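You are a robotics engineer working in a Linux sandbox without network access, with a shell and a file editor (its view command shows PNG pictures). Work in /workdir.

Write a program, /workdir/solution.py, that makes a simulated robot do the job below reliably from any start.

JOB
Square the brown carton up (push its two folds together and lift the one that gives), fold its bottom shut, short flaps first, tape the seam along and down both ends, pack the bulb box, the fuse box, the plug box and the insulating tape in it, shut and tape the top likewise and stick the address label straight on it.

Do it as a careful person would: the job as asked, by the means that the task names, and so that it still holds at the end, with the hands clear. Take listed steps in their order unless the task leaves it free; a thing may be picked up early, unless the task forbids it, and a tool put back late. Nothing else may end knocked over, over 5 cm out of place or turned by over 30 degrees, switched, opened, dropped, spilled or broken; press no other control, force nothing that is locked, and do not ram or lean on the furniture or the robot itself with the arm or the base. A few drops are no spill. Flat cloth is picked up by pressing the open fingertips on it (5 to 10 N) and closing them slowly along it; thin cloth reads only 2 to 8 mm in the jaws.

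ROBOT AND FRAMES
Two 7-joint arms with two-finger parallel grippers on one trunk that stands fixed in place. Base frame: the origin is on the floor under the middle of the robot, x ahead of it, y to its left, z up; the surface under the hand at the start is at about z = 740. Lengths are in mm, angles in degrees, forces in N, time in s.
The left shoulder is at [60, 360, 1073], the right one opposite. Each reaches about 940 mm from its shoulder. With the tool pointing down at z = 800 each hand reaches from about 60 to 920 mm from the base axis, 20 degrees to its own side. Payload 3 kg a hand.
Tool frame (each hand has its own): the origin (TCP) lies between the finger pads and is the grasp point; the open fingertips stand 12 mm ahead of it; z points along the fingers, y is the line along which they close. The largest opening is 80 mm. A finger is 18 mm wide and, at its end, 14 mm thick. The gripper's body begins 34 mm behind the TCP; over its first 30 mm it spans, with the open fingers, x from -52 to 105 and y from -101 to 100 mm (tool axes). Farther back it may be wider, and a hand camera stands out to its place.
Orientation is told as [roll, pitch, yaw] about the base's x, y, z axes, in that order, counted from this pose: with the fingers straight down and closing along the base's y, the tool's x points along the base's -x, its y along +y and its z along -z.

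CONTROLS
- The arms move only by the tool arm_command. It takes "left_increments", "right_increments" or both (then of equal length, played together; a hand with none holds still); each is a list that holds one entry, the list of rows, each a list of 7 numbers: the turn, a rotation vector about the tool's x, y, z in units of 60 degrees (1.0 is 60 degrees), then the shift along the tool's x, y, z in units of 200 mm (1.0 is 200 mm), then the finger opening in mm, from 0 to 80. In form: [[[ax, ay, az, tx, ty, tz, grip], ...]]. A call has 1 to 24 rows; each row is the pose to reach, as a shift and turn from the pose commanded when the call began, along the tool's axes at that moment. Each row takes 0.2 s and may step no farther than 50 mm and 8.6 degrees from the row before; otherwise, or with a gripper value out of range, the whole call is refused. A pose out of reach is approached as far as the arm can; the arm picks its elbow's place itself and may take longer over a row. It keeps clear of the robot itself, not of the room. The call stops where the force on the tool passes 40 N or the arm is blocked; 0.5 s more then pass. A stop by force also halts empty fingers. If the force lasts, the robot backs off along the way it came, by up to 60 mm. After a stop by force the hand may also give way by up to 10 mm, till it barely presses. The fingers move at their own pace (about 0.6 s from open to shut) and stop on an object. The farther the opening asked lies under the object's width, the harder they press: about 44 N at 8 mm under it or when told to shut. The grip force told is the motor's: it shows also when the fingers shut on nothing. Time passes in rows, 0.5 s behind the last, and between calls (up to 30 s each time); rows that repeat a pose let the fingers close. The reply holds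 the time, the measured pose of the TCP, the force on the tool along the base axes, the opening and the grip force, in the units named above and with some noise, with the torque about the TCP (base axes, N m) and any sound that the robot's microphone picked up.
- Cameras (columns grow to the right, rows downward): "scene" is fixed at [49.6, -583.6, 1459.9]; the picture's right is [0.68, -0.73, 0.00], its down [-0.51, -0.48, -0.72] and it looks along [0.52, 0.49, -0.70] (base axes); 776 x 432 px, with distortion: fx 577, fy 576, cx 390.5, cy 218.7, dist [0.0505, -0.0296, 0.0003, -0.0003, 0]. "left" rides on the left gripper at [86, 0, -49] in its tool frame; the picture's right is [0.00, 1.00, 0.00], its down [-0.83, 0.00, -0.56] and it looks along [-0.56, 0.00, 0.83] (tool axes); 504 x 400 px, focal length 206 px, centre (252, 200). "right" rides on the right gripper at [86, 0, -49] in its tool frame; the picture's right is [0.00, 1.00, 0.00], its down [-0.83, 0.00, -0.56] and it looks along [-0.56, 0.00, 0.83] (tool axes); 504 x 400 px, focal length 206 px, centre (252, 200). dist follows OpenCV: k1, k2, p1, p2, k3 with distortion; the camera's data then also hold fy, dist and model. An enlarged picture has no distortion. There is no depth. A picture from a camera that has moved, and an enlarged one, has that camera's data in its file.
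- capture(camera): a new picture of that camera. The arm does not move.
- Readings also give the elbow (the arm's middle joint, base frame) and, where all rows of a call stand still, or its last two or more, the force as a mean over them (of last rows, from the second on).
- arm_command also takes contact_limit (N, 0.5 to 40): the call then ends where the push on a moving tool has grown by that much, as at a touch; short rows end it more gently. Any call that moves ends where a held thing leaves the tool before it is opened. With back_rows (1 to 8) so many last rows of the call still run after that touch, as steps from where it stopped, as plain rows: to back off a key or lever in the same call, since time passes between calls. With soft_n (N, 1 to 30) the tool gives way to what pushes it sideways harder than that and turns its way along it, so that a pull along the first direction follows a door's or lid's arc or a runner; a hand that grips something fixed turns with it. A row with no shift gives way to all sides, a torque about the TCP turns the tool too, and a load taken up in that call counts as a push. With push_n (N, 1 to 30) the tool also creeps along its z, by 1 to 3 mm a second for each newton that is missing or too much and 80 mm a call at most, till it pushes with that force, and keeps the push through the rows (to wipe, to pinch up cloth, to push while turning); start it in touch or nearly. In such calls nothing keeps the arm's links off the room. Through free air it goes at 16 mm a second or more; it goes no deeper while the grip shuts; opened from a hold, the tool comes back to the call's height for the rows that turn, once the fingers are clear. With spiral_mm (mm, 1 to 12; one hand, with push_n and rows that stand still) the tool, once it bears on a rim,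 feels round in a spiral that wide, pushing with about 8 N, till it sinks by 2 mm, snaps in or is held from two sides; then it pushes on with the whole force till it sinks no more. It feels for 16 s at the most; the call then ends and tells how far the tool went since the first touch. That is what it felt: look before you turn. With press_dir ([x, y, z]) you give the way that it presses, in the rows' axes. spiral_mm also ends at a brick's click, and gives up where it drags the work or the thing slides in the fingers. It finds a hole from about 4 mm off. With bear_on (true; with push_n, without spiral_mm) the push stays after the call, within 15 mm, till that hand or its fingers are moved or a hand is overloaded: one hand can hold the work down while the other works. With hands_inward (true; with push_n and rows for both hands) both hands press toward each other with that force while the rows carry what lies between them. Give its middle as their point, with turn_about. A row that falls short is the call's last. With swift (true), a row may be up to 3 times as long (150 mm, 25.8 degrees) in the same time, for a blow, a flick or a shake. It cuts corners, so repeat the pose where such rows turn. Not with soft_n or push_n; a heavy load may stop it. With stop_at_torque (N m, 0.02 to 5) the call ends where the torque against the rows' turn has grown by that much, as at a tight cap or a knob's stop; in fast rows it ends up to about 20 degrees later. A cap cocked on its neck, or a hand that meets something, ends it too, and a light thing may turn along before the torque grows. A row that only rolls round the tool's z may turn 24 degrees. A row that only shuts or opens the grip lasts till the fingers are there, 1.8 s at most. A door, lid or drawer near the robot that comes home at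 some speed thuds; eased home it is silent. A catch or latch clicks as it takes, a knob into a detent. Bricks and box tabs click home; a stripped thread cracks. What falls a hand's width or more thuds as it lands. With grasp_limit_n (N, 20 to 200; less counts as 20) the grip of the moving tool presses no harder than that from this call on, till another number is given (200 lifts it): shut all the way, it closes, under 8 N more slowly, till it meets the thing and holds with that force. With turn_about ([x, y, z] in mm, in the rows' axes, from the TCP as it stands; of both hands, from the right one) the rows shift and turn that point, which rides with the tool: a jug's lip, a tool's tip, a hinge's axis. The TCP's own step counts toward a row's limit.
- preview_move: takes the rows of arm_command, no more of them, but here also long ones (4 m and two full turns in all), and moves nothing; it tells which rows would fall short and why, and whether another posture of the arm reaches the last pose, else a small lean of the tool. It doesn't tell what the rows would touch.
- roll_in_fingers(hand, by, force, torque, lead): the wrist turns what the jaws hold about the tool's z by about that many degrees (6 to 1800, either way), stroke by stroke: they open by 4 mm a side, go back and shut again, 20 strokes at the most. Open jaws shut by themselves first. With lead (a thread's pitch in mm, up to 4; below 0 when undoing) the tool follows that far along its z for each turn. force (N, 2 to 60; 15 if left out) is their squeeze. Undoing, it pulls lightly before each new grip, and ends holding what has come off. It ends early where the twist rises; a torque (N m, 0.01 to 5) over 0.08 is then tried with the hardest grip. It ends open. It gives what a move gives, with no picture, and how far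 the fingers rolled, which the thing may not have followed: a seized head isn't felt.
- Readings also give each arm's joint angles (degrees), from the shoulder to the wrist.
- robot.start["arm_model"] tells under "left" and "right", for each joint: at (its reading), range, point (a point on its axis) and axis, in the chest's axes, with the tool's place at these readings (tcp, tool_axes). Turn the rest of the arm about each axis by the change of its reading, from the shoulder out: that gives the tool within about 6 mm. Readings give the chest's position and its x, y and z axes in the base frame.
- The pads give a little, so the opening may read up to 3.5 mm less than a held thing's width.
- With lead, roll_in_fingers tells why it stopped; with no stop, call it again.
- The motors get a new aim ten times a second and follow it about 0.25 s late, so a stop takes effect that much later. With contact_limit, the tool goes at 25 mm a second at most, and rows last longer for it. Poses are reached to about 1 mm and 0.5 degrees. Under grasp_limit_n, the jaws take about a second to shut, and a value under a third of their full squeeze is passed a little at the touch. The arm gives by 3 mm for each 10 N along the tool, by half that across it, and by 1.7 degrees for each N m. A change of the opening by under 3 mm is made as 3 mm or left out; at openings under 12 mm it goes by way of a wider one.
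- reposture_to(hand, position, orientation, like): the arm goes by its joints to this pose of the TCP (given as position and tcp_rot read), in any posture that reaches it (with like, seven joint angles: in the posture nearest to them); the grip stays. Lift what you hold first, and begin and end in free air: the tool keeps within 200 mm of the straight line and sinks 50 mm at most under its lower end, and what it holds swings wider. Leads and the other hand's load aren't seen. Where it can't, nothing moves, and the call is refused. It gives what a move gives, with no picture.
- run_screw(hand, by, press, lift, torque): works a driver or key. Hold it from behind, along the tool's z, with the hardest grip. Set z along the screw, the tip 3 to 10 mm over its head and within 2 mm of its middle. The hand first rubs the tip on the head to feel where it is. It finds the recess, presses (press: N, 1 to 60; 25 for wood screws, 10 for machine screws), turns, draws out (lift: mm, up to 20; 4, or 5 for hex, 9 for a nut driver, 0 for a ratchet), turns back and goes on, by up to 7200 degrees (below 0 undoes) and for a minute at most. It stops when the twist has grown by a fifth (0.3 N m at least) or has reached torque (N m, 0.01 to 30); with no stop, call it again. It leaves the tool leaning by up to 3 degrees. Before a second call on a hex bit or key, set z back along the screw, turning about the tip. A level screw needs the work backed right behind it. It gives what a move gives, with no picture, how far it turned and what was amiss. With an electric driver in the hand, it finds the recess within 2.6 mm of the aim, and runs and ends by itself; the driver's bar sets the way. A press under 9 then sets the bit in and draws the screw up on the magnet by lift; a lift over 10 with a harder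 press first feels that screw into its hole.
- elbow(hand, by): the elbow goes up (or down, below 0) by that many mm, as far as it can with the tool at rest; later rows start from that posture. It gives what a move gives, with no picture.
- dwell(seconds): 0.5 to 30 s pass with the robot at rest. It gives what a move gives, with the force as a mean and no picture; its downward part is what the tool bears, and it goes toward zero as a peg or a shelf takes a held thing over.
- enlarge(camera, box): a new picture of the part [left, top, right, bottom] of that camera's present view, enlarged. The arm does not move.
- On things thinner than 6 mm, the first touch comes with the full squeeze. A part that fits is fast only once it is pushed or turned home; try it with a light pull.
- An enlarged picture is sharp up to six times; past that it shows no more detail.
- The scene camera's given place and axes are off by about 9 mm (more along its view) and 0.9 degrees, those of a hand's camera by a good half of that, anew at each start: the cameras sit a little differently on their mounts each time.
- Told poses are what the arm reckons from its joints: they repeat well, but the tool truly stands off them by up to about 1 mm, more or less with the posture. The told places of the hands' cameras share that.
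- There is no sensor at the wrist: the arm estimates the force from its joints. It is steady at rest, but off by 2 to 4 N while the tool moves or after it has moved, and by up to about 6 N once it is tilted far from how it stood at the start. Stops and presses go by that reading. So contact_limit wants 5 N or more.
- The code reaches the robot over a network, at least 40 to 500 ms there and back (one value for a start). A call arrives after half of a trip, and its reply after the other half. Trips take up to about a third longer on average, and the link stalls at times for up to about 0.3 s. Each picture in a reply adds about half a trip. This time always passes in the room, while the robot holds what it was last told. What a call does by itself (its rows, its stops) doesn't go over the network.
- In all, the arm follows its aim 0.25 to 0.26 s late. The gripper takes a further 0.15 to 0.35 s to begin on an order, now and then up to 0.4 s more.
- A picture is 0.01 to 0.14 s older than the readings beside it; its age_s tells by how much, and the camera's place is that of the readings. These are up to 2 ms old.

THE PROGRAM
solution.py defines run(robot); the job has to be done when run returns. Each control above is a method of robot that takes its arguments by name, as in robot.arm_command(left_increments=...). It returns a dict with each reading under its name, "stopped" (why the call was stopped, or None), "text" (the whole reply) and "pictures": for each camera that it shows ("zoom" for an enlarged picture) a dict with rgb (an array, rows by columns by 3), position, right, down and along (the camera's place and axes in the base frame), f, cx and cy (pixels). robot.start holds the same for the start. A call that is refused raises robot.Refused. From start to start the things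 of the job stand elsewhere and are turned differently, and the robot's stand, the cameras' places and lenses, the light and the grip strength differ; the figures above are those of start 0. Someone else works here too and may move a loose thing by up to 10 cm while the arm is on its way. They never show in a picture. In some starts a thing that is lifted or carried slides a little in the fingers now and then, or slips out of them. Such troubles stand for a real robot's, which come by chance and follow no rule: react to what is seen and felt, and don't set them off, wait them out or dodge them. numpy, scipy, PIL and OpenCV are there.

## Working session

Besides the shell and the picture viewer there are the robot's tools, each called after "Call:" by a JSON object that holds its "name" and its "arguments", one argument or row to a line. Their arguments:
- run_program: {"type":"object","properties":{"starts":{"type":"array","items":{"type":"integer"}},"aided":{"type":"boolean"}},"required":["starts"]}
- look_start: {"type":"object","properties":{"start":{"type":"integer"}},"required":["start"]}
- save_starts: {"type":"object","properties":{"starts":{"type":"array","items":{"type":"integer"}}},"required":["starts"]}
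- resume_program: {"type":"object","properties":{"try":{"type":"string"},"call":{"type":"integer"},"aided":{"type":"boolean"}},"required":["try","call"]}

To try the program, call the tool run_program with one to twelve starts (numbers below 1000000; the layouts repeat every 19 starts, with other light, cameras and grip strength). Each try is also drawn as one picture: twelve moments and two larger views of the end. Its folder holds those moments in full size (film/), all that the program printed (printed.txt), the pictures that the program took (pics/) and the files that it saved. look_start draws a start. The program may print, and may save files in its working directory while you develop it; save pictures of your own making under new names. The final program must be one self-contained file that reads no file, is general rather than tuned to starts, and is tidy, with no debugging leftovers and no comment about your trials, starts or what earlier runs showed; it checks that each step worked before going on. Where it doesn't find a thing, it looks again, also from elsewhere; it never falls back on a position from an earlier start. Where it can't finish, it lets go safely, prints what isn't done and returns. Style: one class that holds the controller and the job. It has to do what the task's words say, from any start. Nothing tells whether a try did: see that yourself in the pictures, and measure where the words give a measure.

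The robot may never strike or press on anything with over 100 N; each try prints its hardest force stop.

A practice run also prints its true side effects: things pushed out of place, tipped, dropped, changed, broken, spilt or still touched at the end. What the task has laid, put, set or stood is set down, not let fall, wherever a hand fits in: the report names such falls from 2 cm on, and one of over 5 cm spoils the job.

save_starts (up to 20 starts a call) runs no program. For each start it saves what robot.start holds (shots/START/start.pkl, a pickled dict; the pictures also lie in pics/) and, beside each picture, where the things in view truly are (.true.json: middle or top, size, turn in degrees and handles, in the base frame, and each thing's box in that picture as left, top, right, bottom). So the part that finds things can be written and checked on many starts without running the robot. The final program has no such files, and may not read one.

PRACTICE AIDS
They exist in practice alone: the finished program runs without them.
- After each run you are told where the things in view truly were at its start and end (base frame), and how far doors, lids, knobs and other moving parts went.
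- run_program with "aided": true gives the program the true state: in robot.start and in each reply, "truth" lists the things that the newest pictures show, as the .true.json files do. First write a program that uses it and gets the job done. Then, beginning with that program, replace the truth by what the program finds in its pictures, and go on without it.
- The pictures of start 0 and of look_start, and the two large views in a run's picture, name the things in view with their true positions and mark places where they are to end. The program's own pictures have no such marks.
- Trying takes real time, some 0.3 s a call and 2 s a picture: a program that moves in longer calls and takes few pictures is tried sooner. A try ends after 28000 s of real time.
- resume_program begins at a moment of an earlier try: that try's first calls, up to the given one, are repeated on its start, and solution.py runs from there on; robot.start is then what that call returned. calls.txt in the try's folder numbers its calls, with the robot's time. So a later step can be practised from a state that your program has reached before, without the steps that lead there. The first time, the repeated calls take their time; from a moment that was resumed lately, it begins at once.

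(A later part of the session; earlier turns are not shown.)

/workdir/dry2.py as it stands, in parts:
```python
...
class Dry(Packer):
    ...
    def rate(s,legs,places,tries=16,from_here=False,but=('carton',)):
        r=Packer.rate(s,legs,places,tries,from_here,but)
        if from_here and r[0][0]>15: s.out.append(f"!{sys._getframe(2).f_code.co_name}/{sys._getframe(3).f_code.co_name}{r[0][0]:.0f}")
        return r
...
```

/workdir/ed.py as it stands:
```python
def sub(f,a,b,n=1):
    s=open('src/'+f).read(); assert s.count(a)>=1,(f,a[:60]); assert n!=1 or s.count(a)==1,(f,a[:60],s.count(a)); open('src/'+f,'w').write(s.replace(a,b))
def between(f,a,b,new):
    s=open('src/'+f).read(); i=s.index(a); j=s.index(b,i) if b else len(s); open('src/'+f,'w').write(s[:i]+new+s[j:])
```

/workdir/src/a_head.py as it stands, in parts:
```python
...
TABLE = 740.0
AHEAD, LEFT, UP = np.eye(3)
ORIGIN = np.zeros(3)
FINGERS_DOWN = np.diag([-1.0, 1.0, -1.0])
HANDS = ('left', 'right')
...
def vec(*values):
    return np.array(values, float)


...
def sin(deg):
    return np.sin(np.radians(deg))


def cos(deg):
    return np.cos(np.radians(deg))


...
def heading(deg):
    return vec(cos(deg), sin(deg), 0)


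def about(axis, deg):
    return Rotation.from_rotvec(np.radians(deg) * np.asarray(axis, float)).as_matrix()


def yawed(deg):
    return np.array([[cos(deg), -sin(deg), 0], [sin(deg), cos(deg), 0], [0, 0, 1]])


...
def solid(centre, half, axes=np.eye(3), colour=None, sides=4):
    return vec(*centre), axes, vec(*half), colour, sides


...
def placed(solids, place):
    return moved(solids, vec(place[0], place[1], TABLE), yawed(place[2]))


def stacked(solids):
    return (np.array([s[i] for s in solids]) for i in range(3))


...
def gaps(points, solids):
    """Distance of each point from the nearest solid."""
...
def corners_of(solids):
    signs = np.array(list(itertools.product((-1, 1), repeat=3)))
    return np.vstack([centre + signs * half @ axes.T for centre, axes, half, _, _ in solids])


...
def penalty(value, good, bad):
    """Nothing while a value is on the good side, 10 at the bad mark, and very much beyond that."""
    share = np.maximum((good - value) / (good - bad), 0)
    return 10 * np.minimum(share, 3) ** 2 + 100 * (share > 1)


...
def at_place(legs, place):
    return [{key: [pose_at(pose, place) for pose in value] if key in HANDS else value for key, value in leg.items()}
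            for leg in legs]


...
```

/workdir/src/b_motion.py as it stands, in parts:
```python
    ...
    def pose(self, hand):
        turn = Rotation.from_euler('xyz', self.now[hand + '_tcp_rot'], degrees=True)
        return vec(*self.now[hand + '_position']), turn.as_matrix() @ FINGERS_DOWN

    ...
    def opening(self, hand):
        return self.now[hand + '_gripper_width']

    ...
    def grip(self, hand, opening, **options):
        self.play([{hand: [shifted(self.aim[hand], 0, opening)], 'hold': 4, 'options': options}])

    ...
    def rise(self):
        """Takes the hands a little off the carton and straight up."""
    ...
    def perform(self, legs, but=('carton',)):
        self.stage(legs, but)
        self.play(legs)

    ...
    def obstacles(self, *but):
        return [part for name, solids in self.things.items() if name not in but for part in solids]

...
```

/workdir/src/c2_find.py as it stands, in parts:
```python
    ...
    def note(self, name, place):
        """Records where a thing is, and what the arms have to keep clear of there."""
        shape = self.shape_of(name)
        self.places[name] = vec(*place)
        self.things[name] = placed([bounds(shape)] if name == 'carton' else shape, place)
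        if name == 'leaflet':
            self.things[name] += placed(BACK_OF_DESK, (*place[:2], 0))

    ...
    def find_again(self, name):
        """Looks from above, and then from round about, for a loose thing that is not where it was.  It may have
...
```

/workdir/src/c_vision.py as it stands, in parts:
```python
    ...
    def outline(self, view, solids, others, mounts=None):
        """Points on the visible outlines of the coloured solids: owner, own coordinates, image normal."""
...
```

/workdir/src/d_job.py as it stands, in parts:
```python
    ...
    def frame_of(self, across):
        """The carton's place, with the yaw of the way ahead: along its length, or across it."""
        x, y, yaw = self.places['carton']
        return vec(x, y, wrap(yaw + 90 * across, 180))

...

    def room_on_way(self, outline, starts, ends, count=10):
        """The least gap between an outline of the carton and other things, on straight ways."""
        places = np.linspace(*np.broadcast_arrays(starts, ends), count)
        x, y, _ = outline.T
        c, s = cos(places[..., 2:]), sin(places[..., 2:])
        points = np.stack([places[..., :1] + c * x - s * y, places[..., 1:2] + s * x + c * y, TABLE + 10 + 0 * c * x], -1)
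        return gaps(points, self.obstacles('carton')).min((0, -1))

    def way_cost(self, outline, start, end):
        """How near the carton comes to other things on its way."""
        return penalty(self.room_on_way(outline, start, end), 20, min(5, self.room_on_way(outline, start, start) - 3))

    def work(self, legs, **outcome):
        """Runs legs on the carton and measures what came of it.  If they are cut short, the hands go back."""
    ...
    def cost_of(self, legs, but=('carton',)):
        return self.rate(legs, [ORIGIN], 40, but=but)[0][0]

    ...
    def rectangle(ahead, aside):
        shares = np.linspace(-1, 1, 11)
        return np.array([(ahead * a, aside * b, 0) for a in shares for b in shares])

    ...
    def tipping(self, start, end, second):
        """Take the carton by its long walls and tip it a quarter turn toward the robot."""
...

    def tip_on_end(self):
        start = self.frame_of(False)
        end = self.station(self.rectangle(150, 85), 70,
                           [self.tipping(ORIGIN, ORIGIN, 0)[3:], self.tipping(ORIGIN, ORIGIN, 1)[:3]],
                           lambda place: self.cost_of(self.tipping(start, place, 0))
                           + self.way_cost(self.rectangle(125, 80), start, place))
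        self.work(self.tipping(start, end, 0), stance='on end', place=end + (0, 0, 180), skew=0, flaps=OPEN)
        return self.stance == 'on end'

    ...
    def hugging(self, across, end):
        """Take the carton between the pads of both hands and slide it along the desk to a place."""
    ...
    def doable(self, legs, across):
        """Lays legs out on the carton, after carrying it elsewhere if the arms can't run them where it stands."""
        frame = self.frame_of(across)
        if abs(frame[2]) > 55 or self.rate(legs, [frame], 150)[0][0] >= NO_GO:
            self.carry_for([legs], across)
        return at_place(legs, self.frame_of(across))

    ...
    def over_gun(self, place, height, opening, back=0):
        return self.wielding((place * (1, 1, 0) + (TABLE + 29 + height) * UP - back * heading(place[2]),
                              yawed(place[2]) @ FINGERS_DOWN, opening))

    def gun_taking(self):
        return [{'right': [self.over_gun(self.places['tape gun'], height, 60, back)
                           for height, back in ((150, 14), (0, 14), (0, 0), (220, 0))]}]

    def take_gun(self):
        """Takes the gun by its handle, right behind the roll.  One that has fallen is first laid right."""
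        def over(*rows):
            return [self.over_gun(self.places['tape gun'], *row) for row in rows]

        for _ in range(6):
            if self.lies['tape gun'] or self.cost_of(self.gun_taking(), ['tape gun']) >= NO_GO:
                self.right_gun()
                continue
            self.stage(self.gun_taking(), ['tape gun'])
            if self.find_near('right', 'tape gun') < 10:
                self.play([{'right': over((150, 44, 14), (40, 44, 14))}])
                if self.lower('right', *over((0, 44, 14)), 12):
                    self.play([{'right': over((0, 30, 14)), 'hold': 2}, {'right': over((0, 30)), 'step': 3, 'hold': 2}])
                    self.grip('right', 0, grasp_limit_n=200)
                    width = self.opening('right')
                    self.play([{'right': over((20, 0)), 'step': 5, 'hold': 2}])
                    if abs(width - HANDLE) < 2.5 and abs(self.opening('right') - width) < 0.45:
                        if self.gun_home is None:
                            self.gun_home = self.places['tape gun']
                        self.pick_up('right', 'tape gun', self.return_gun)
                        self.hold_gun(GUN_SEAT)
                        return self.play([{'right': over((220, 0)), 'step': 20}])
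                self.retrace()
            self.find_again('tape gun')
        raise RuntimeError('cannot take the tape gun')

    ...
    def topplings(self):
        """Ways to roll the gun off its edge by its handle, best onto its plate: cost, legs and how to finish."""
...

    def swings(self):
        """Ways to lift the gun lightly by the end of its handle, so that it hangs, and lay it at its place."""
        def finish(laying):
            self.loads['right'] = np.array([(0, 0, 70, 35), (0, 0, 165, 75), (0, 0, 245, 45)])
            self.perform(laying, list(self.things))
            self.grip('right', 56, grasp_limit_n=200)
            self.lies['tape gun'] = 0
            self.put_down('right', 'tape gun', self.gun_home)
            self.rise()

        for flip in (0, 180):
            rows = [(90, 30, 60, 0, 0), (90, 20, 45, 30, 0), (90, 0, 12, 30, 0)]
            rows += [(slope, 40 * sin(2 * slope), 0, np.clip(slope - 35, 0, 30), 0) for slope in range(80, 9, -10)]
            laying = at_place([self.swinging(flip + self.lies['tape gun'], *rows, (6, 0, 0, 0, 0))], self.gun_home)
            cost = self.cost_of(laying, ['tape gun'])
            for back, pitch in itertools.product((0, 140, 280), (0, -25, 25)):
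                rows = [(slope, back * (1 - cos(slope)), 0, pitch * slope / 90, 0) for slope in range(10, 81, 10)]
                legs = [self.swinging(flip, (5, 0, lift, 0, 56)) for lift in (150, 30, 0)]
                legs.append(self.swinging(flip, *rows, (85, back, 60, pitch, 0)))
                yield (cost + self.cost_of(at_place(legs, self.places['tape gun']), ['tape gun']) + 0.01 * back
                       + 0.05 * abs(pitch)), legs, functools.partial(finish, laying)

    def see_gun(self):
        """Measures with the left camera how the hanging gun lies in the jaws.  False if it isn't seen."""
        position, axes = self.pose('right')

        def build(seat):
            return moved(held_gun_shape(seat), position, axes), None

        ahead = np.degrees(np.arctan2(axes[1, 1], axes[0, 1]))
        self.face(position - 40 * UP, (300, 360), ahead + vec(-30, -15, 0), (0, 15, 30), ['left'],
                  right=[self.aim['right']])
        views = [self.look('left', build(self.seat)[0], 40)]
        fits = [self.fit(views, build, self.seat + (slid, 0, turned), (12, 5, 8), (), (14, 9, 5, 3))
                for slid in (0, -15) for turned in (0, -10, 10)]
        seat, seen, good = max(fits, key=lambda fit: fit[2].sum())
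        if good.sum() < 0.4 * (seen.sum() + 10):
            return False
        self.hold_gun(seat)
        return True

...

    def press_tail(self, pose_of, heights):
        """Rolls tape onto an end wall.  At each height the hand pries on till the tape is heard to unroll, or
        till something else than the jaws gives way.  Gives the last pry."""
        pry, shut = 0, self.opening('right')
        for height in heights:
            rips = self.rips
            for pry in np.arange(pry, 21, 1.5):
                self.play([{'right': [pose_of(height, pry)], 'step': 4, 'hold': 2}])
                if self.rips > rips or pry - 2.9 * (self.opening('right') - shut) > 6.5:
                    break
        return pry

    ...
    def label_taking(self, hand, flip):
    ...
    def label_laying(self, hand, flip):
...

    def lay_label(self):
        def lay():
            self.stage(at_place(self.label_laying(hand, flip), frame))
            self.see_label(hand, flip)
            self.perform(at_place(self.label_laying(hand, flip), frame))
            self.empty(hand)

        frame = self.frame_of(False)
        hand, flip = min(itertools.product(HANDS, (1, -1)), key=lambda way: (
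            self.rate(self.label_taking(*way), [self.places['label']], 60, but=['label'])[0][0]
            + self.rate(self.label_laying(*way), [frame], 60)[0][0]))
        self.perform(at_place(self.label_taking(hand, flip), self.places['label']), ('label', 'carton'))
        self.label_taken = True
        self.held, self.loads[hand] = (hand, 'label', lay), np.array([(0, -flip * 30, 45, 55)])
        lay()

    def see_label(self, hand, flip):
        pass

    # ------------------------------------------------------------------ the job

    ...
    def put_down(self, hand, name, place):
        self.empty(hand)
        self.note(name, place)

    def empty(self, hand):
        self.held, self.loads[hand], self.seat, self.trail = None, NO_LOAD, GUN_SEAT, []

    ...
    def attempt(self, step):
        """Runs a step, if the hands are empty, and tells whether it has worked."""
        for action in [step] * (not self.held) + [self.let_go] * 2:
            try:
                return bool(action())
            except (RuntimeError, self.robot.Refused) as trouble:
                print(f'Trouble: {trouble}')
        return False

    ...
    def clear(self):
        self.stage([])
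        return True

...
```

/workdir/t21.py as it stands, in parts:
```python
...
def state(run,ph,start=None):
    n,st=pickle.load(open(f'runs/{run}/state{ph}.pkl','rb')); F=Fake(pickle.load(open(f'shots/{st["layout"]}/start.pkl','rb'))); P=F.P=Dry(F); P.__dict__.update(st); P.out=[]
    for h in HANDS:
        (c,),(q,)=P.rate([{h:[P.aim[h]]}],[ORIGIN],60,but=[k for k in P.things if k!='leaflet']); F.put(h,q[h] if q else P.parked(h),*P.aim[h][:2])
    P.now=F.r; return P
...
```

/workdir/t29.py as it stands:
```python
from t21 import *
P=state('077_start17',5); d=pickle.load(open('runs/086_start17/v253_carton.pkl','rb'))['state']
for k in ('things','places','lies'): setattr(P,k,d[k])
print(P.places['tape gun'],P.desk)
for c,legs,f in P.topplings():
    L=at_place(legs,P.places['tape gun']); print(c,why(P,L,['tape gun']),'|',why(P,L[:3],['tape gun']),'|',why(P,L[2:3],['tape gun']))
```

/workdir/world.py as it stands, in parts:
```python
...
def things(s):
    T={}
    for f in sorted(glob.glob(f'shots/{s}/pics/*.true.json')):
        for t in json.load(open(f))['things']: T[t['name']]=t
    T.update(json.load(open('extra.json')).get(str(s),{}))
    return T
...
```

```bash
cd /workdir; cat > e12.py <<'E'
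from ed import *
between('d_job.py','''        place, roll = self.places['tape gun'], self.lies['tape gun']
''','''    @staticmethod
    def swinging''','''        place, roll = self.places['tape gun'], self.lies['tape gun']
        for side, (flip, pitch), above in itertools.product((1, -1), ((0, 0), (0, 20), (180, -30)), (150, 80)):
            axes = about(LEFT, pitch) @ yawed(flip) @ FINGERS_DOWN
            legs = [{'right': [(vec(-45, 0, TABLE + (19 if roll > 0 else 30) + height), axes, 60)]}
                    for height in (above, 35, 0)]
            legs.append({'right': [(vec(-45, 35 * side, TABLE + 58), about(AHEAD, -42 * side) @ axes, 0)],
                         'turn': 4, 'hold': 2})
            bed = next(stacked(placed([solid((x, 70 * side, 30), ORIGIN) for x in (0, 90, 180)], place)))
            yield (self.cost_of(at_place(legs, place), ['tape gun']) + 20 * (side * roll < 0) + 0.2 * abs(pitch)
                   - 0.05 * above + 40 * (gaps(bed, self.obstacles('tape gun')).min() < 50)), legs, finish

''')
E
cat ed.py; python3 e12.py; grep -n "def swinging" -B6 src/d_job.py; cat > t30.py <<'E'
from t21 import *
rng=np.random.default_rng(0)
for s in eval(sys.argv[1]):
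    P=state(f'077_start{s}',5); home=P.gun_home=P.places['tape gun']; n=0; t=time.time(); print(s,'home',home,'carton',P.places['carton'],'desk',P.desk,'leaflet',P.places['leaflet'])
    while n<int(sys.argv[2]):
        lie=rng.choice([0,180,90,-90]); pl=home+rng.normal(size=3)*(90,110,45)
        P.lies['tape gun']=lie; P.note('tape gun',pl); pts=corners_of(P.things['tape gun'])
        c=pl*(1,1,0)+60*heading(pl[2])
        if c[0]<P.desk+20 or gaps(pts,P.obstacles('tape gun')).min()<0: continue
        n+=1
        a=P.cost_of(P.gun_taking(),['tape gun']) if lie==0 else 999
        b=min(w[0] for w in (P.topplings() if lie%180 else P.swings())) if a>=100 else a
        if b>=100:
            k=P.things.pop('carton'); b2=min(w[0] for w in (P.topplings() if lie%180 else P.swings())); P.things['carton']=k
            print(' ',lie,pl,round(a),round(b),'without carton',round(b2))
    print(n,time.time()-t)
E
python3 t29.py | cut -c1-100; (python3 t30.py 17,5 40 > d0.txt & python3 t30.py 13,7 40 > d1.txt; wait); cat d0.txt d1.txt
```

```text
def sub(f,a,b,n=1):
    s=open('src/'+f).read(); assert s.count(a)>=1,(f,a[:60]); assert n!=1 or s.count(a)==1,(f,a[:60],s.count(a)); open('src/'+f,'w').write(s.replace(a,b))
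def between(f,a,b,new):
    s=open('src/'+f).read(); i=s.index(a); j=s.index(b,i) if b else len(s); open('src/'+f,'w').write(s[:i]+new+s[j:])
534-                         'turn': 4, 'hold': 2})
535-            bed = next(stacked(placed([solid((x, 70 * side, 30), ORIGIN) for x in (0, 90, 180)], place)))
536-            yield (self.cost_of(at_place(legs, place), ['tape gun']) + 20 * (side * roll < 0) + 0.2 * abs(pitch)
537-                   - 0.05 * above + 40 * (gaps(bed, self.obstacles('tape gun')).min() < 50)), legs, finish
538-
539-    @staticmethod
540:    def swinging(flip, *rows):
[ 314.2 -542.5   -0.6] 249.0
312.5 300 25/1:44 18/2:none 20/40:none | 300 25/1:145 18/2:none 20/40:none | 5 25/1:145 18/2:19 20/4
316.0 300 25/1:44 18/2:none 20/40:none | 300 25/1:145 18/2:none 20/40:none | 5 25/1:145 18/2:19 20/4
142.14406100058795 126 25/1:-13 | 7 25/1:132 18/2:14 20/40:19 45/5:109 55/12:77 | 5 25/1:132 18/2:17
145.64406100058795 126 25/1:-13 | 7 25/1:132 18/2:14 20/40:13 45/5:81 55/12:72 | 5 25/1:132 18/2:17 
318.5 300 25/1:106 18/2:-10 20/40:27 | 19 25/1:159 18/2:9 20/40:27 45/5:219 55/12:17 | 7 25/1:159 18
322.0 300 25/1:106 18/2:-11 20/40:15 | 122 25/1:159 18/2:12 20/40:14 45/5:177 55/12:3 | 7 25/1:159 1
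292.5 300 25/1:145 18/2:none 20/40:none | 300 25/1:145 18/2:none 20/40:none | 5 25/1:145 18/2:19 20/
296.0 300 25/1:145 18/2:none 20/40:none | 300 25/1:145 18/2:none 20/40:none | 5 25/1:145 18/2:19 20/
2.6352717606102427 6 25/1:132 18/2:14 20/40:17 45/5:109 55/12:74 | 7 25/1:132 18/2:14 20/40:19 45/5:
6.1487321391112175 6 25/1:132 18/2:14 20/40:18 45/5:81 55/12:72 | 7 25/1:132 18/2:14 20/40:13 45/5:8
298.5 300 25/1:159 18/2:7 20/40:32 | 19 25/1:159 18/2:9 20/40:27 45/5:219 55/12:17 | 7 25/1:159 18/2
302.0 300 25/1:159 18/2:7 20/40:19 | 122 25/1:159 18/2:12 20/40:14 45/5:177 55/12:3 | 7 25/1:159 18/
17 home [ 408.1 -556.2   10.4] carton [ 445.4 -206.5 -139.7] desk 249.0 leaflet [ 701.6 -204.6    0.1]
  0 [ 348.2 -517.5   51.1] 134 132 without carton 132
  180 [ 351.1 -597.7  -38.7] 999 161 without carton 161
  90 [ 340.2 -370.4   -2.5] 999 131 without carton 8
  0 [ 343.9 -487.9  -90.8] 300 311 without carton 307
  0 [ 426.3 -479.9  -23.7] 122 140 without carton 16
  180 [ 279.7 -571.1  -24.2] 999 307 without carton 307
  180 [ 534.3 -429.7  -96. ] 999 128 without carton 8
40 9.002344369888306
5 home [ 514.6 -522.1   -2.2] carton [ 495.8 -250.  -149.9] desk 348.0 leaflet [ 774.9 -249.2    3.1]
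  180 [ 518.9 -421.2   14.5] 999 138 without carton 6
  -90 [ 483.5 -428.1  -24.2] 999 136 without carton -4
  180 [ 428.3 -460.2  -15.4] 999 119 without carton 14
  180 [ 431.8 -447.8   13.4] 999 132 without carton 12
  180 [ 504.4 -476.   -19.2] 999 128 without carton 5
  90 [ 488.4 -489.7  -70.2] 999 110 without carton -6
40 7.410611391067505
13 home [ 603.8 -523.1   14.6] carton [ 580.6 -206.5 -159.7] desk 447.0 leaflet [ 897.2 -204.6   -3.2]
  90 [ 535.9 -337.3    1.7] 999 137 without carton -6
  180 [ 730.  -396.5  -91.9] 999 118 without carton 4
40 6.492908477783203
7 home [ 405.4 -461.1   19. ] carton [ 425.9 -206.1 -139.9] desk 249.0 leaflet [ 660.7 -181.5   -4.3]
  180 [ 378.7 -519.4    8.3] 999 320 without carton 311
  -90 [ 231.3 -487.5    9.7] 999 292 without carton 292
  90 [ 290.  -525.5   -2.3] 999 120 without carton 159
  -90 [ 471.1 -372.4   -2.5] 999 179 without carton 37
  0 [ 272.9 -328.6   90.5] 125 321 without carton 311
  -90 [ 374.3 -367.1   -3.1] 999 111 without carton 2
  0 [ 309.5 -499.2   18.7] 300 320 without carton 311
  180 [ 350.5 -481.5  -44.8] 999 320 without carton 311
  90 [ 331.  -158.    65.8] 999 222 without carton 20
  0 [ 285.1 -568.4   18. ] 300 320 without carton 311
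  180 [ 408.6 -543.   -38.9] 999 151 without carton 142
  180 [ 319.1 -399.2    5.8] 999 320 without carton 311
  180 [ 395.2 -415.1    2. ] 999 134 without carton 311
  90 [ 252.1 -575.4   29.6] 999 173 without carton 173
40 9.736842393875122
```

```bash
cd /workdir; cat > e13.py <<'E'
from ed import *
between('d_job.py','''    def room_on_way(self''','''    def way_cost''','''    def room_on_way(self, outline, starts, ends, count=10, name='carton'):
        """The least gap between an outline of a thing and the others, on straight ways."""
        places = np.linspace(*np.broadcast_arrays(starts, ends), count)
        x, y, _ = outline.T
        c, s = cos(places[..., 2:]), sin(places[..., 2:])
        points = np.stack([places[..., :1] + c * x - s * y, places[..., 1:2] + s * x + c * y, TABLE + 10 + 0 * c * x], -1)
        return gaps(points, self.obstacles(name)).min((0, -1))

''')
between('d_job.py','''    def gun_taking(self):''','''    def take_gun''','''    def gun_taking(self, place=None):
        return [{'right': [self.over_gun(self.places['tape gun'] if place is None else place, height, 60, back)
                           for height, back in ((150, 14), (0, 14), (0, 0), (220, 0))]}]

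''')
between('d_job.py','''    def swings(self):''','''    def see_gun''','''    def swings(self):
        """Ways to lift the gun lightly by the end of its handle, so that it hangs, and lay it on its plate."""
        def finish(laying, place):
            self.loads['right'] = np.array([(0, 0, 70, 35), (0, 0, 165, 75), (0, 0, 245, 45)])
            self.perform(at_place(laying, place), list(self.things))
            self.grip('right', 56, grasp_limit_n=200)
            self.lies['tape gun'] = 0
            self.put_down('right', 'tape gun', place)
            self.rise()

        for flip, leans in ((0, (0, -20)), (180, (0, 25))):
            cost, *bed = min(self.gun_layings((flip + self.lies['tape gun']) % 360), key=lambda way: way[0])
            for lean, back, pitch, above in itertools.product(leans, (0, 140, 280), (0, -25, 25), (150, 80)):
                rows = [(slope, back * (1 - cos(slope)), 0, lean + (pitch - lean) * slope / 90, 0)
                        for slope in range(10, 81, 10)]
                legs = [self.swinging(flip, (5, 0, lift, lean, 56)) for lift in (above, 30, 0)]
                legs.append(self.swinging(flip, *rows, (85, back, 60, pitch, 0)))
                yield (cost + self.cost_of(at_place(legs, self.places['tape gun']), ['tape gun']) + 0.01 * back
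                       + 0.05 * (abs(pitch) - above) + 0.2 * abs(lean)), legs, functools.partial(finish, *bed)

    def gun_layings(self, flip):
        """Ways to lay the hanging gun down, at or near its place, where it can be taken again: cost, legs and place."""
        shifts = np.array(list(itertools.product((0, -40, 40, 80), (0, -40, 40, 80), range(-180, 180, 30))), float)
        places = self.gun_home + shifts
        places += 55 * (heading(self.gun_home[2]) - np.array([heading(yaw) for yaw in places[:, 2]]))
        room = self.room_on_way(self.rectangle(150, 60) + (55, 15, 0), places, places, 1, 'tape gun')
        ahead = places[:, 0] + np.minimum(0, 200 * cos(places[:, 2])) - self.desk
        costs = (np.abs(shifts) @ (0.05, 0.05, 0.04) + penalty(np.minimum(room, ahead), 30, 5) * shifts.any(1)
                 + self.rate(self.gun_taking(ORIGIN), places, but=['tape gun'])[0])
        for least in (0, -20)[:1 + (flip == 0)]:
            rows = [(90, 30, 60, 0, 0), (90, 20, 45, 30, 0), (90, 0, 12, 30, 0)]
            rows += [(slope, 40 * sin(2 * slope), 0, np.clip(slope - 35 + least, least, 30), 0) for slope in range(80, 9, -10)]
            legs = [self.swinging(flip, *rows, (6, 0, 0, least, 0), (6, 0, 0, least, 56))]
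            total = costs + self.rate(legs, places, but=['tape gun'])[0] - 0.2 * least
            yield total.min(), legs, places[total.argmin()]

''')
sub('d_job.py',"(6, 0, 0, least, 0), (6, 0, 0, least, 56))]","(6, 0, 0, least, 0))]")
E
python3 e13.py; (python3 t30.py 17,5 40 > d0.txt & python3 t30.py 7,13 40 > d1.txt; wait); cat d0.txt d1.txt
```

```text
17 home [ 408.1 -556.2   10.4] carton [ 445.4 -206.5 -139.7] desk 249.0 leaflet [ 701.6 -204.6    0.1]
  90 [ 340.2 -370.4   -2.5] 999 131 without carton 8
40 41.825621604919434
5 home [ 514.6 -522.1   -2.2] carton [ 495.8 -250.  -149.9] desk 348.0 leaflet [ 774.9 -249.2    3.1]
  -90 [ 483.5 -428.1  -24.2] 999 136 without carton -4
  180 [ 428.3 -460.2  -15.4] 999 113 without carton 4
  180 [ 504.4 -476.   -19.2] 999 114 without carton -1
  90 [ 488.4 -489.7  -70.2] 999 110 without carton -6
40 34.1035852432251
7 home [ 405.4 -461.1   19. ] carton [ 425.9 -206.1 -139.9] desk 249.0 leaflet [ 660.7 -181.5   -4.3]
  -90 [ 393.6 -390.7   23.7] 999 129 without carton 0
  90 [ 442.5 -346.4   13.2] 999 220 without carton -2
  90 [ 391.1 -401.6   28.6] 999 130 without carton 1
  90 [ 524.3 -391.4  -80.2] 999 157 without carton 18
  0 [ 341.3 -392.8  -82.3] 117 160 without carton 298
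  0 [ 423.6 -384.7  -15.2] 158 171 without carton 6
  0 [ 476.3 -368.3   22.4] 148 121 without carton 3
  180 [ 277.  -476.   -15.7] 999 300 without carton 298
  0 [ 415.8 -432.7   -6.6] 116 118 without carton 6
  180 [ 531.6 -334.6  -87.5] 999 190 without carton -1
  -90 [ 439.9 -426.     2.8] 999 151 without carton 38
  -90 [ 379.5 -451.9  -19.3] 999 107 without carton 0
  -90 [ 231.3 -487.5    9.7] 999 292 without carton 292
  90 [ 290.  -525.5   -2.3] 999 120 without carton 159
40 53.82174491882324
13 home [ 603.8 -523.1   14.6] carton [ 580.6 -206.5 -159.7] desk 447.0 leaflet [ 897.2 -204.6   -3.2]
  90 [ 562.1 -387.8  -35.2] 999 133 without carton -6
40 32.40209245681763
```

```bash
cd /workdir; cat > x9.py <<'E'
class Exp(Dev):
    def run(s):
        s.aim = {h: (*s.pose(h), min(s.opening(h), 80)) for h in HANDS}
        if s.gun_home is None: s.gun_home = s.places['tape gun']
        home = s.gun_home; s.log('home', home)
        s.attempt(s.see_carton); s.places['tape gun'] = home * (1, 1, 0); s.attempt(lambda: s.find_again('tape gun'))
        for _ in range(4):
            if s.attempt(s.fetch_gun): break
        s.log('RESULT', s.places['tape gun'] - home, s.lies['tape gun'], s.held)
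        for across, way in ((False, (10, -30, 15)), (True, (-10, 30, -15))):
            end = s.places['carton'] + way; legs = s.hugging(across, end); s.log('hug', across, s.cost_of(legs))
            s.attempt(lambda: s.work(legs, place=end))
        s.attempt(s.tape)
        s.clear()
E
python3 mk.py from=077_start17:5 exp=x9.py; tail -3 runs/086_start17/calls.txt
```

```text
077_start17 call 154
253 587.2 s enlarge
254 590.2 s reposture_to
255 592.1 s reposture_to
```

Call:
{"name": "resume_program", "arguments": {
  "try": "086_start17",
  "call": 253,
  "aided": true
}}

```text
start 17: the program ran to its end; ended at 905 s after 166 calls; force stops 0; side effects: none; picture: runs/088_start17/film.png
truly, at the start (base frame, mm): brown carton middle [433.0, -130.0, 742.0], turned -90.0 degrees; bulb box middle [299.0, 27.0, 760.0], turned 84.0 degrees; brown carton inside top [388.0, -130.0, 818.0], turned -90.0 degrees; fuse box middle [293.0, 169.0, 752.0], turned 81.0 degrees; plug box middle [434.0, 36.0, 760.0], turned 38.0 degrees; insulating tape middle [594.0, -35.0, 749.0], turned 126.0 degrees; address label middle [558.0, 125.0, 815.0], turned -90.0 degrees; label feeder middle [584.0, 125.0, 777.0], turned -90.0 degrees; box file middle [813.0, 115.0, 890.0], turned -88.0 degrees; brown carton back wall middle [433.0, -280.0, 751.0], turned to 178.0 degrees (shut 90.0, open 0.0); brown carton back top flap middle [522.0, -280.0, 751.0], turned to 0.0 degrees (shut 90.0, open 0.0); brown carton right top flap middle [518.0, -315.0, 744.0], turned to -0.0 degrees (shut 90.0, open 0.0); brown carton right wall middle [433.0, -315.0, 744.0], turned to 2.0 degrees (shut 90.0, open 0.0); brown carton back bottom flap middle [344.0, -280.0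, 751.0], turned to 0.0 degrees (shut 90.0, open 0.0); brown carton right bottom flap middle [348.0, -315.0, 744.0], turned to -0.0 degrees (shut 90.0, open 0.0); brown carton front top flap middle [522.0, -130.0, 742.0], turned to 0.0 degrees (shut 90.0, open 0.0)
truly, at the end (base frame, mm): brown carton middle [411.0, -168.0, 866.0], turned -144.0 degrees; bulb box middle [299.0, 27.0, 760.0], turned 84.0 degrees; brown carton inside top [456.0, -230.0, 911.0], turned -144.0 degrees; fuse box middle [293.0, 169.0, 752.0], turned 81.0 degrees; plug box middle [434.0, 36.0, 760.0], turned 38.0 degrees; insulating tape middle [594.0, -35.0, 749.0], turned 126.0 degrees; address label middle [558.0, 125.0, 815.0], turned -90.0 degrees; red tape gun middle [353.0, -563.0, 768.0], turned 79.0 degrees; brown carton right bottom flap middle [395.0, -277.0, 913.0], turned to 90.1 degrees (shut 90.0, open 0.0); brown carton right wall middle [363.0, -298.0, 866.0], turned to 87.4 degrees (shut 90.0, open 0.0); brown carton back bottom flap middle [474.0, -265.0, 917.0], turned to 90.3 degrees (shut 90.0, open 0.0); brown carton back wall middle [496.0, -296.0, 866.0], turned to 92.6 degrees (shut 90.0, open 0.0); brown carton front bottom flap middle [434.0, -199.0, 917.0], turned to 90.3 degrees (shut 90.0, open 0.0); brown carton right top flap middle [363.0, -298.0, 782.0], turned to -0.0 degrees (shut 90.0, open 0.0)
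truly, parts that move: brown carton back wall turns from 90 (shut) to 0 (open) degrees: 178 at the start, 91.7 to 178 on the way, 92.6 at the end; brown carton back top flap turns from 90 (shut) to 0 (open) degrees: 0 at the start, 0 to 1.9 on the way, 1.2 at the end; brown carton right top flap turns from 90 (shut) to 0 (open) degrees: -0 at the start, -0 to -0 on the way, -0 at the end; brown carton right wall turns from 90 (shut) to 0 (open) degrees: 2 at the start, 2 to 88.3 on the way, 87.4 at the end; brown carton back bottom flap turns from 90 (shut) to 0 (open) degrees: 0 at the start, 0 to 90.3 on the way, 90.3 at the end; brown carton right bottom flap turns from 90 (shut) to 0 (open) degrees: -0 at the start, -0 to 90.2 on the way, 90.1 at the end; brown carton front top flap turns from 90 (shut) to 0 (open) degrees: 0 at the start, 0 to 2 on the way, 1.5 at the end; brown carton front bottom flap turns from 90 (shut) to 0 (open) degrees: 51.1 at the start, 51.1 to 90.3 on the way, 90.3 at the end
Trouble: no posture of the arms fits
Trouble: stopped (right hand): the held thing left the tool; the commanded pose is now the measured one
```

```bash
cd /workdir; for r in 088_start17; do grep -a '^#' runs/$r/log.txt | cut -c1-260 | head -60; cat runs/$r/printed.txt | tail; done
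```

```text
# home [408.1 -556.2 10.4]
# carton inverted [444.7 -205 -159.5] moved [-0.8 1.5 -19.7] err [0.2 -0.5 0.5] skew 2.6 [52 90 52 85] in0.83 W87/93/87 F51/90/52/89 z866.0 tilt90
# again tape gun
# again tape gun [587.6 -505 63 ] 0 tilt 0 q0.60 err [-0.4 2 1 ] 
# near tape gun 5.9 [593.3 -503.8 64.5] err [5.2 3.2 2.5] q0.27
# near tape gun 2.0 [409.9 -555.3 10.2] err [2.9 1.9 0.2] q0.31
# RESULT [1.8 0.9 -0.2] 0 None
# hug False 3.9565021812727608
# carton inverted [455.8 -235.4 -144.4] moved [1.2 -0.4 0 ] err [0.3 -0.9 0.6] skew 2.2 [52 90 52 85] in0.89 in0.88 W87/93/87 F51/90/52/89 z866.0 tilt90
# hug True 300.0
# LETGO None
# carton inverted [455.7 -235.5 -144.5] moved [-0.1 -0.1 -0 ] err [0.2 -1 0.5] skew 2.2 [52 90 53 85] in0.87 W87/93/87 F51/90/52/89 z866.0 tilt90
# near tape gun 0.2 [410 -555.5 10.1] err [3 1.8 0.1] q0.32
# gun True [20.8 -9.1 17 ] true [23.9 -9.2 17.4] g34
# tail pry 3.0 rips 3 w 22.1
# felt 8 w 22.1
# felt 7 w 22.1
# tail pry 0.0 rips 2 w 22.1
# LETGO ('right', 'tape gun')
# again tape gun
# again tape gun [339.8 -612.3 78.9] 180 tilt 175 q0.17 err [5.1 0.7 -1.1] 
# carton inverted [454.4 -233.1 -144 ] moved [-1.4 2.5 0.5] err [0.9 -1.1 0 ] skew 2.2 [62 89 72 82] in0.65 in0.74 W87/93/87 F90/90/90/90 z866.0 tilt90
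Trouble: no posture of the arms fits
Trouble: stopped (right hand): the held thing left the tool; the commanded pose is now the measured one
```

```bash
cd /workdir; tail -2 runs/088_start17/calls.txt; python3 mk.py from=077_start17:5 exp=x7.py; rm -rf src_088; cp -r src src_088
```

```text
418 903.2 s reposture_to
419 904.9 s reposture_to
077_start17 call 154
```

Call:
{"name": "resume_program", "arguments": {
  "try": "088_start17",
  "call": 419,
  "aided": true
}}

```text
start 17: the program ran to its end; ended at 1290 s after 177 calls; force stops 0; side effects: none; picture: runs/089_start17/film.png
truly, at the start (base frame, mm): brown carton middle [433.0, -130.0, 742.0], turned -90.0 degrees; bulb box middle [299.0, 27.0, 760.0], turned 84.0 degrees; brown carton inside top [388.0, -130.0, 818.0], turned -90.0 degrees; fuse box middle [293.0, 169.0, 752.0], turned 81.0 degrees; plug box middle [434.0, 36.0, 760.0], turned 38.0 degrees; insulating tape middle [594.0, -35.0, 749.0], turned 126.0 degrees; address label middle [558.0, 125.0, 815.0], turned -90.0 degrees; label feeder middle [584.0, 125.0, 777.0], turned -90.0 degrees; box file middle [813.0, 115.0, 890.0], turned -88.0 degrees; brown carton back wall middle [433.0, -280.0, 751.0], turned to 178.0 degrees (shut 90.0, open 0.0); brown carton back top flap middle [522.0, -280.0, 751.0], turned to 0.0 degrees (shut 90.0, open 0.0); brown carton right top flap middle [518.0, -315.0, 744.0], turned to -0.0 degrees (shut 90.0, open 0.0); brown carton right wall middle [433.0, -315.0, 744.0], turned to 2.0 degrees (shut 90.0, open 0.0); brown carton back bottom flap middle [344.0, -280.0, 751.0], turned to 0.0 degrees (shut 90.0, open 0.0); brown carton right bottom flap middle [348.0, -315.0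, 744.0], turned to -0.0 degrees (shut 90.0, open 0.0); brown carton front top flap middle [522.0, -130.0, 742.0], turned to 0.0 degrees (shut 90.0, open 0.0)
truly, at the end (base frame, mm): brown carton middle [392.0, -142.0, 866.0], turned -140.0 degrees; bulb box middle [299.0, 27.0, 760.0], turned 84.0 degrees; brown carton inside top [442.0, -200.0, 911.0], turned -140.0 degrees; fuse box middle [293.0, 169.0, 752.0], turned 81.0 degrees; plug box middle [434.0, 36.0, 760.0], turned 38.0 degrees; insulating tape middle [594.0, -35.0, 749.0], turned 126.0 degrees; address label middle [558.0, 125.0, 815.0], turned -90.0 degrees; brown carton right bottom flap middle [384.0, -251.0, 913.0], turned to 90.0 degrees (shut 90.0, open 0.0); brown carton right wall middle [354.0, -275.0, 866.0], turned to 87.4 degrees (shut 90.0, open 0.0); red tape gun middle [458.0, -530.0, 769.0], turned 11.0 degrees; brown carton back bottom flap middle [462.0, -234.0, 917.0], turned to 90.3 degrees (shut 90.0, open 0.0); brown carton back wall middle [486.0, -263.0, 866.0], turned to 92.6 degrees (shut 90.0, open 0.0)
truly, parts that move: brown carton back wall turns from 90 (shut) to 0 (open) degrees: 178 at the start, 92.5 to 178 on the way, 92.6 at the end; brown carton back top flap turns from 90 (shut) to 0 (open) degrees: 0 at the start, -4.2 to 1 on the way, 0.6 at the end; brown carton right top flap turns from 90 (shut) to 0 (open) degrees: -0 at the start, -0 to -0 on the way, -0 at the end; brown carton right wall turns from 90 (shut) to 0 (open) degrees: 2 at the start, 2 to 87.5 on the way, 87.4 at the end; brown carton back bottom flap turns from 90 (shut) to 0 (open) degrees: 0 at the start, 0 to 90.3 on the way, 90.3 at the end; brown carton right bottom flap turns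 from 90 (shut) to 0 (open) degrees: -0 at the start, -0 to 90.2 on the way, 90 at the end; brown carton front top flap turns from 90 (shut) to 0 (open) degrees: 0 at the start, 0 to 7.9 on the way, 1.6 at the end; brown carton front bottom flap turns from 90 (shut) to 0 (open) degrees: 51.1 at the start, 51.1 to 90.3 on the way, 90.3 at the end
```

```bash
cd /workdir; for r in 089_start17; do grep -a '^#' runs/$r/log.txt | cut -c1-260 | head -60; cat runs/$r/printed.txt | tail; done
```

```text
# home [408.1 -556.2 10.4]
# carton inverted [422 -163.5 -160.2] moved [-23.4 43 -20.5] err [-0.5 -1 -0.2] skew 2.6 [52 88 51 86] in0.48 in0.84 W-/93/87 F53/90/53/89 z866.0 tilt90
# again tape gun
# again tape gun [355 -586 -23.5] 0 tilt 0 q0.46 err [2.5 -0.9 1.5] 
# RIGHT 0
# near tape gun 1.5 [355.2 -584.7 -24.4] err [2.7 0.4 0.6] q0.34
# again tape gun
# again tape gun [433.8 -571.9 40.5] 0 tilt 0 q0.49 err [1.4 2.3 0.5] 
# near tape gun 2.4 [432.4 -570.1 39.6] err [-0.1 4.1 -0.4] q0.26
# near tape gun 2.1 [410.1 -555.7 10.5] err [3.2 1.6 0.5] q0.32
# RESULT [2 0.5 0.1] 0 None
# station [441 -204.6 40 ]
# carton inverted [441.9 -204.8 -139.9] moved [0.9 -0.1 0.1] err [0.4 -0.8 0.1] skew 2.4 [52 90 54 86] in0.86 W88/92/88 F53/90/53/89 z866.0 tilt90
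# near tape gun 0.2 [410.4 -555.6 10.6] err [3.4 1.6 0.6] q0.35
# gun True [20 -8.6 16.6] true [23.4 -9.2 17.1] g33
# tail pry 3.0 rips 3 w 22.1
# felt 9 w 22.1
# felt 6 w 22.1
# tail pry 1.5 rips 2 w 22.1
# near tape gun 0.6 [409.9 -555.9 10.9] err [2.4 2.3 -0.1] q0.31
# carton inverted [439.2 -203.4 -139.4] moved [-2.7 1.3 0.5] err [0.2 -0.9 0.6] skew 2.6 [90 90 90 90] in0.84 W87/93/87 F90/90/90/90 z866.0 tilt90
# tape 1 True 3
# tape -1 True 3
```

```bash
cd /workdir; for d in runs/07[2-7]_start*; do echo "== $d $(grep -ac 'PHASE' $d/log.txt)"; grep -a '^#' $d/log.txt | grep -aE '^# (again [a-z ]+\[|LETGO|RETRACE|FAIL|NOT OK)' | cut -c1-110 | head -8; done 2>/dev/null | head -150
```

```text
== runs/072_start1 8
# FAIL RuntimeError('a move was stopped: stopped in row 9 (left hand): the force on the tool passed its limit 
== runs/072_start15 6
# FAIL RuntimeError('a move was stopped: out of reach') turn_over:1236/perform:405/play:346
== runs/072_start2 8
# FAIL RuntimeError('a move was stopped: stopped in row 9 (left hand): the force on the tool passed its limit 
== runs/072_start5 11
== runs/072_start6 6
# FAIL RuntimeError('a move was stopped: out of reach') turn_over:1236/perform:405/play:346
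== runs/072_start8 7
# FAIL RuntimeError('a move was stopped: stopped (right hand): the held thing left the tool; the commanded pos
== runs/073_start6 0
== runs/074_start0 17
# FAIL RuntimeError('stopped (right hand): the held thing left the tool; the commanded pose is now the measure
# LETGO ('right', 'tape gun')
# again tape gun [441.5 -331.8 -18.1] None err [1.4 -0.6 0.9] 
# FAIL TypeError("can't multiply sequence by non-int of type 'numpy.bool'") let_go:1875
== runs/074_start1 8
# NOT OK
# NOT OK
# FAIL RuntimeError('the hand feels nothing where it should') tape:1611/stroke:1585/feel:2039/feel:380
# LETGO ('right', 'tape gun')
# FAIL TypeError("can't multiply sequence by non-int of type 'numpy.bool'") let_go:1875
== runs/074_start15 17
# RETRACE
# again fuse box [395.4 105.4 -99.6] (66, 42, 24) err [0.4 0.4 -0.6] 
# FAIL RuntimeError('the hand feels nothing where it should') tape:1611/stroke:1585/feel:2039/feel:380
# LETGO ('right', 'tape gun')
# FAIL TypeError("can't multiply sequence by non-int of type 'numpy.bool'") let_go:1875
== runs/074_start2 19
# NOT OK
# NOT OK
# FAIL RuntimeError('the hand feels nothing where it should') tape:1611/stroke:1585/feel:2039/feel:380
# LETGO ('right', 'tape gun')
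# FAIL TypeError("can't multiply sequence by non-int of type 'numpy.bool'") let_go:1875
== runs/074_start3 19
== runs/074_start8 7
# NOT OK
# FAIL RuntimeError('no posture of the arms fits') tape:1611/stroke:1577/stage:419
# LETGO ('right', 'tape gun')
# FAIL TypeError("can't multiply sequence by non-int of type 'numpy.bool'") let_go:1875
== runs/075_start8 4
# NOT OK
# NOT OK
# NOT OK
# FAIL RuntimeError('stopped (right hand): the held thing left the tool; the commanded pose is now the measure
# LETGO ('right', 'tape gun')
# again tape gun [741.1 -668.9 -151.7] None err [225.4 35.2 29.3] 
== runs/076_start10 23
# RETRACE
# again insulating tape [587.8 6.4 5.2] (54, 54, 19) err [0.8 1.4 0 ] 
# RETRACE
# again insulating tape [587.8 6.3 5.2] (54, 54, 19) err [0.8 1.3 0 ] 
# RETRACE
# again insulating tape [588 5.9 5.2] (54, 54, 19) err [1 0.9 0 ] 
# RETRACE
# again insulating tape [587.7 6.3 5.2] (54, 54, 19) err [0.7 1.3 0 ] 
== runs/076_start11 13
# RETRACE
# again bulb box [368.2 -107 -29.4] (85, 40, 40) err [195.2 15 -68.4] 
# FAIL RuntimeError('cannot find the bulb box') pack:1855/take:1835/find_again:2107/find_again:1072
# LETGO None
# RETRACE
# again bulb box [368.2 -107 -29.4] (85, 40, 40) err [195.2 15 -68.4] 
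# FAIL RuntimeError('cannot find the bulb box') pack:1855/take:1835/find_again:2107/find_again:1072
# LETGO None
== runs/076_start12 20
# RETRACE
# again bulb box [296.9 28.6 66.6] (85, 40, 40) err [-0.1 -1.4 0.6] 
# RETRACE
# again bulb box [297.4 28.7 66.6] (85, 40, 40) err [0.4 -1.3 0.6] 
# RETRACE
# again bulb box [297.2 28.8 66.6] (85, 40, 40) err [0.2 -1.2 0.6] 
== runs/076_start14 21
# RETRACE
# again fuse box [312.3 276.6 -47.1] (66, 42, 24) err [0.3 0.6 -0.1] 
# RETRACE
# again fuse box [312.1 276.6 -47 ] (66, 42, 24) err [0.1 0.6 0 ] 
# RETRACE
# again plug box [447.8 290.8 43.1] (60, 40, 52) err [3.8 -3.2 0.1] 
# NOT OK
== runs/076_start2 17
# NOT OK
# RETRACE
# NOT OK
# RETRACE
# NOT OK
# NOT OK
== runs/076_start4 21
# FAIL RuntimeError('stopped in row 8 (left hand): the held thing left the tool; the commanded pose is now the
# LETGO ('left', 'insulating tape')
# again insulating tape [673.5 -32 -0 ] (54, 54, 19) err [0.5 1 0 ] 
== runs/076_start5 13
# RETRACE
# again bulb box [435.9 -65 -112.8] (85, 40, 40) err [-1.1 -1 1.2] 
# FAIL RuntimeError('cannot take the bulb box') pack:1854/next_transfer:1815
# LETGO None
# FAIL RuntimeError('cannot take the bulb box') pack:1854/next_transfer:1815
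# LETGO None
# FAIL RuntimeError('cannot take the bulb box') pack:1854/next_transfer:1815
# LETGO None
== runs/076_start6 17
# RETRACE
# again fuse box [360.7 204.6 7.3] (66, 42, 24) err [0.7 0.6 0.3] 
# RETRACE
# again fuse box [360.5 204.7 7.3] (66, 42, 24) err [0.5 0.7 0.3] 
# FAIL RuntimeError('no posture of the arms fits') raise_flaps:1439/work:1164/stage:438
# LETGO None
# FAIL RuntimeError('no posture of the arms fits') raise_flaps:1439/work:1164/stage:438
# LETGO None
== runs/077_start11 20
== runs/077_start13 20
# RETRACE
# again insulating tape [512.3 5 -2.3] (54, 54, 19) err [-0.7 -1 -0 ] 
== runs/077_start16 5
== runs/077_start17 22
# FAIL RuntimeError('stopped in row 3 (right hand): the held thing left the tool; the commanded pose is now th
# LETGO ('right', 'tape gun')
# again tape gun [359.3 -650.5 70.6] -1 err [-27.8 11.3 -1.4] 
# FAIL RuntimeError('stopped in row 5 (right hand): the held thing left the tool; the commanded pose is now th
# LETGO ('right', 'plug box')
# again plug box [425.4 58.1 62.5] (60, 52, 40) err [-0.6 -0.9 0.5] 
# RETRACE
# again tape gun [206.7 -613.1 47.1] -1 err [-23.8 21.8 -0.9] 
== runs/077_start18 20
== runs/077_start19 20
== runs/077_start20 23
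# FAIL RuntimeError('stopped (right hand): the held thing left the tool; the commanded pose is now the measure
# LETGO ('right', 'plug box')
# again plug box [651.8 -78.1 15.3] (60, 52, 40) err [-1.2 -0.1 -0.7] 
# FAIL RuntimeError('stopped (right hand): the held thing left the tool; the commanded pose is now the measure
# LETGO ('right', 'tape gun')
# again tape gun [492.9 -619.1 29 ] 1 err [1 1.6 1 ] 
# FAIL RuntimeError('stopped in row 6 (right hand): the held thing left the tool; the commanded pose is now th
# LETGO ('right', 'tape gun')
== runs/077_start5 22
# FAIL RuntimeError('stopped (right hand): the held thing left the tool; the commanded pose is now the measure
# LETGO ('right', 'tape gun')
# again tape gun [444.6 -637.6 104.8] -1 err [-32.9 -8.7 -1.2] 
# FAIL RuntimeError('stopped in row 4 (right hand): the held thing left the tool; the commanded pose is now th
# LETGO ('right', 'bulb box')
# again bulb box [431.7 37.8 64.4] (85, 40, 40) err [-0.3 -0.2 -0.6] 
# FAIL RuntimeError('no posture of the arms fits') tape:1754/take_gun:1579/turn_gun_over:1640/lay_down:1618/st
# LETGO ('right', 'tape gun')
== runs/077_start7 20
== runs/077_start9 22
# FAIL RuntimeError('stopped in row 4 (right hand): the held thing left the tool; the commanded pose is now th
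# LETGO ('right', 'bulb box')
# again bulb box [445.5 75.7 81.8] (85, 40, 40) err [1.5 -1.3 0.8] 
# RETRACE
```

```bash
cd /workdir; awk 'length>120' src/[a-d]_*.py src/c2_find.py | wc -l
```

```text
16
```

```bash
cd /workdir; cat > e14.py <<'E'
from ed import *
between('d_job.py','''    def lay_label(self):''','''    # ------------------------------------------------------------------ the job''','''    def lay_label(self):
        """Peels the label off its feeder by its near edge and lays it on the carton, the far edge first."""
        def lay():
            self.perform(laying)
            self.empty(hand)

        hand, flip = min(itertools.product(HANDS, (1, -1)), key=lambda way: (
            self.rate(self.label_taking(*way), [self.places['label']], 60, but=['label'])[0][0]
            + min(self.rate(self.label_laying(*way), [self.frame_of(False)], 60)[0][0], 60)))
        laying = self.doable(self.label_laying(hand, flip), False)
        self.perform(at_place(self.label_taking(hand, flip), self.places['label']), ('label', 'carton'))
        self.label_taken = True
        self.held, self.loads[hand] = (hand, 'label', lay), np.array([(0, -flip * 30, 45, 55)])
        lay()

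''')
sub('d_job.py','''    def tip_on_end(self):
        start''','''    def tip_on_end(self):
        self.doable(self.tipping(ORIGIN, ORIGIN, 0)[:2], False)
        start''')
sub('d_job.py',"except (RuntimeError, self.robot.Refused) as trouble:\n                print(f'Trouble","except (RuntimeError, ValueError, LookupError, self.robot.Refused) as trouble:\n                print(f'Trouble")
between('dev.py','''    def see_label(''','''    def press_tail''','')
E
python3 e14.py; awk 'length>120 {print FILENAME":"FNR": "$0}' src/a_head.py src/b_motion.py src/c_vision.py src/c2_find.py src/d_job.py
```

```text
src/a_head.py:168:                 solid((90, -24.5, 26), (53, 53, 25), colour='orange', sides=24), solid((80, -10, 54), (67, 33, 1)), nose]
src/b_motion.py:152:         plans = [[(first, start[first], goals[first], start[second]), (second, start[second], goals[second], goals[first])]
src/b_motion.py:306:         choices = {hand: self.postures_for(hand, p[:, clear], f[:, clear], tries, but) for hand, (p, f) in paths.items()}
src/c_vision.py:106:         rough = np.concatenate([self.colour_score(views, few, places[i:i + 20000]) for i in range(0, len(places), 20000)])
src/c2_find.py:189:         area = max(16 * (self.sample(self.likeness(view, GOODS[name][1]), self.project(view, opening)[None]) > 0.5).sum()
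src/c2_find.py:199:         self.things['carton'] = boxes = [placed([bounds(carton_shape(g['stance'], g['skew'], g['flaps']))], g['place'])[0]
src/c2_find.py:231:                 for _, found in [(0, place)] + self.search(views, carton_shape(stance, skew, flaps), place, reach, turn, 12)]
src/d_job.py:46:         points = np.stack([places[..., :1] + c * x - s * y, places[..., 1:2] + s * x + c * y, TABLE + 10 + 0 * c * x], -1)
src/d_job.py:70:         return np.array([radius * ring / 4 * heading(turn) for ring in (1, 2, 3, 4) for turn in range(0, 360, 60 // ring)])
src/d_job.py:216:                   + (after - TABLE) * sin(90 * share) + lift + rise * share + 3.5 * second * share, grip, 55 - 90 * share)
src/d_job.py:223:                 both(pads, [(end - 25 * ahead, after + 35, 115, -35), (end + 20 * ahead, after + 130 + 60 * second, 145, -5)])]
src/d_job.py:256:                 {hand: [pinch(share, 2, 0) for share in np.linspace(0, 1, 11)] + [pinch(1, 0, 0)], 'step': 12, 'turn': 4},
src/d_job.py:385:             here, self.things['carton'] = self.things['carton'], placed([bounds(carton_shape(self.stance, 0, SPRUNG))], place)
src/d_job.py:579:             rows += [(slope, 40 * sin(2 * slope), 0, np.clip(slope - 35 + least, least, 30), 0) for slope in range(80, 9, -10)]
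src/d_job.py:720:         puts = {hand: np.min([self.rate([{hand: [(vec(0, 10 * k, z), yawed(-90 * k) @ FINGERS_DOWN @ about(LEFT, 18), 60)
src/d_job.py:1021:             return [(f'folding the short {end} flaps', self.fold_short), (f'folding the long {end} flaps', self.fold_long),
```

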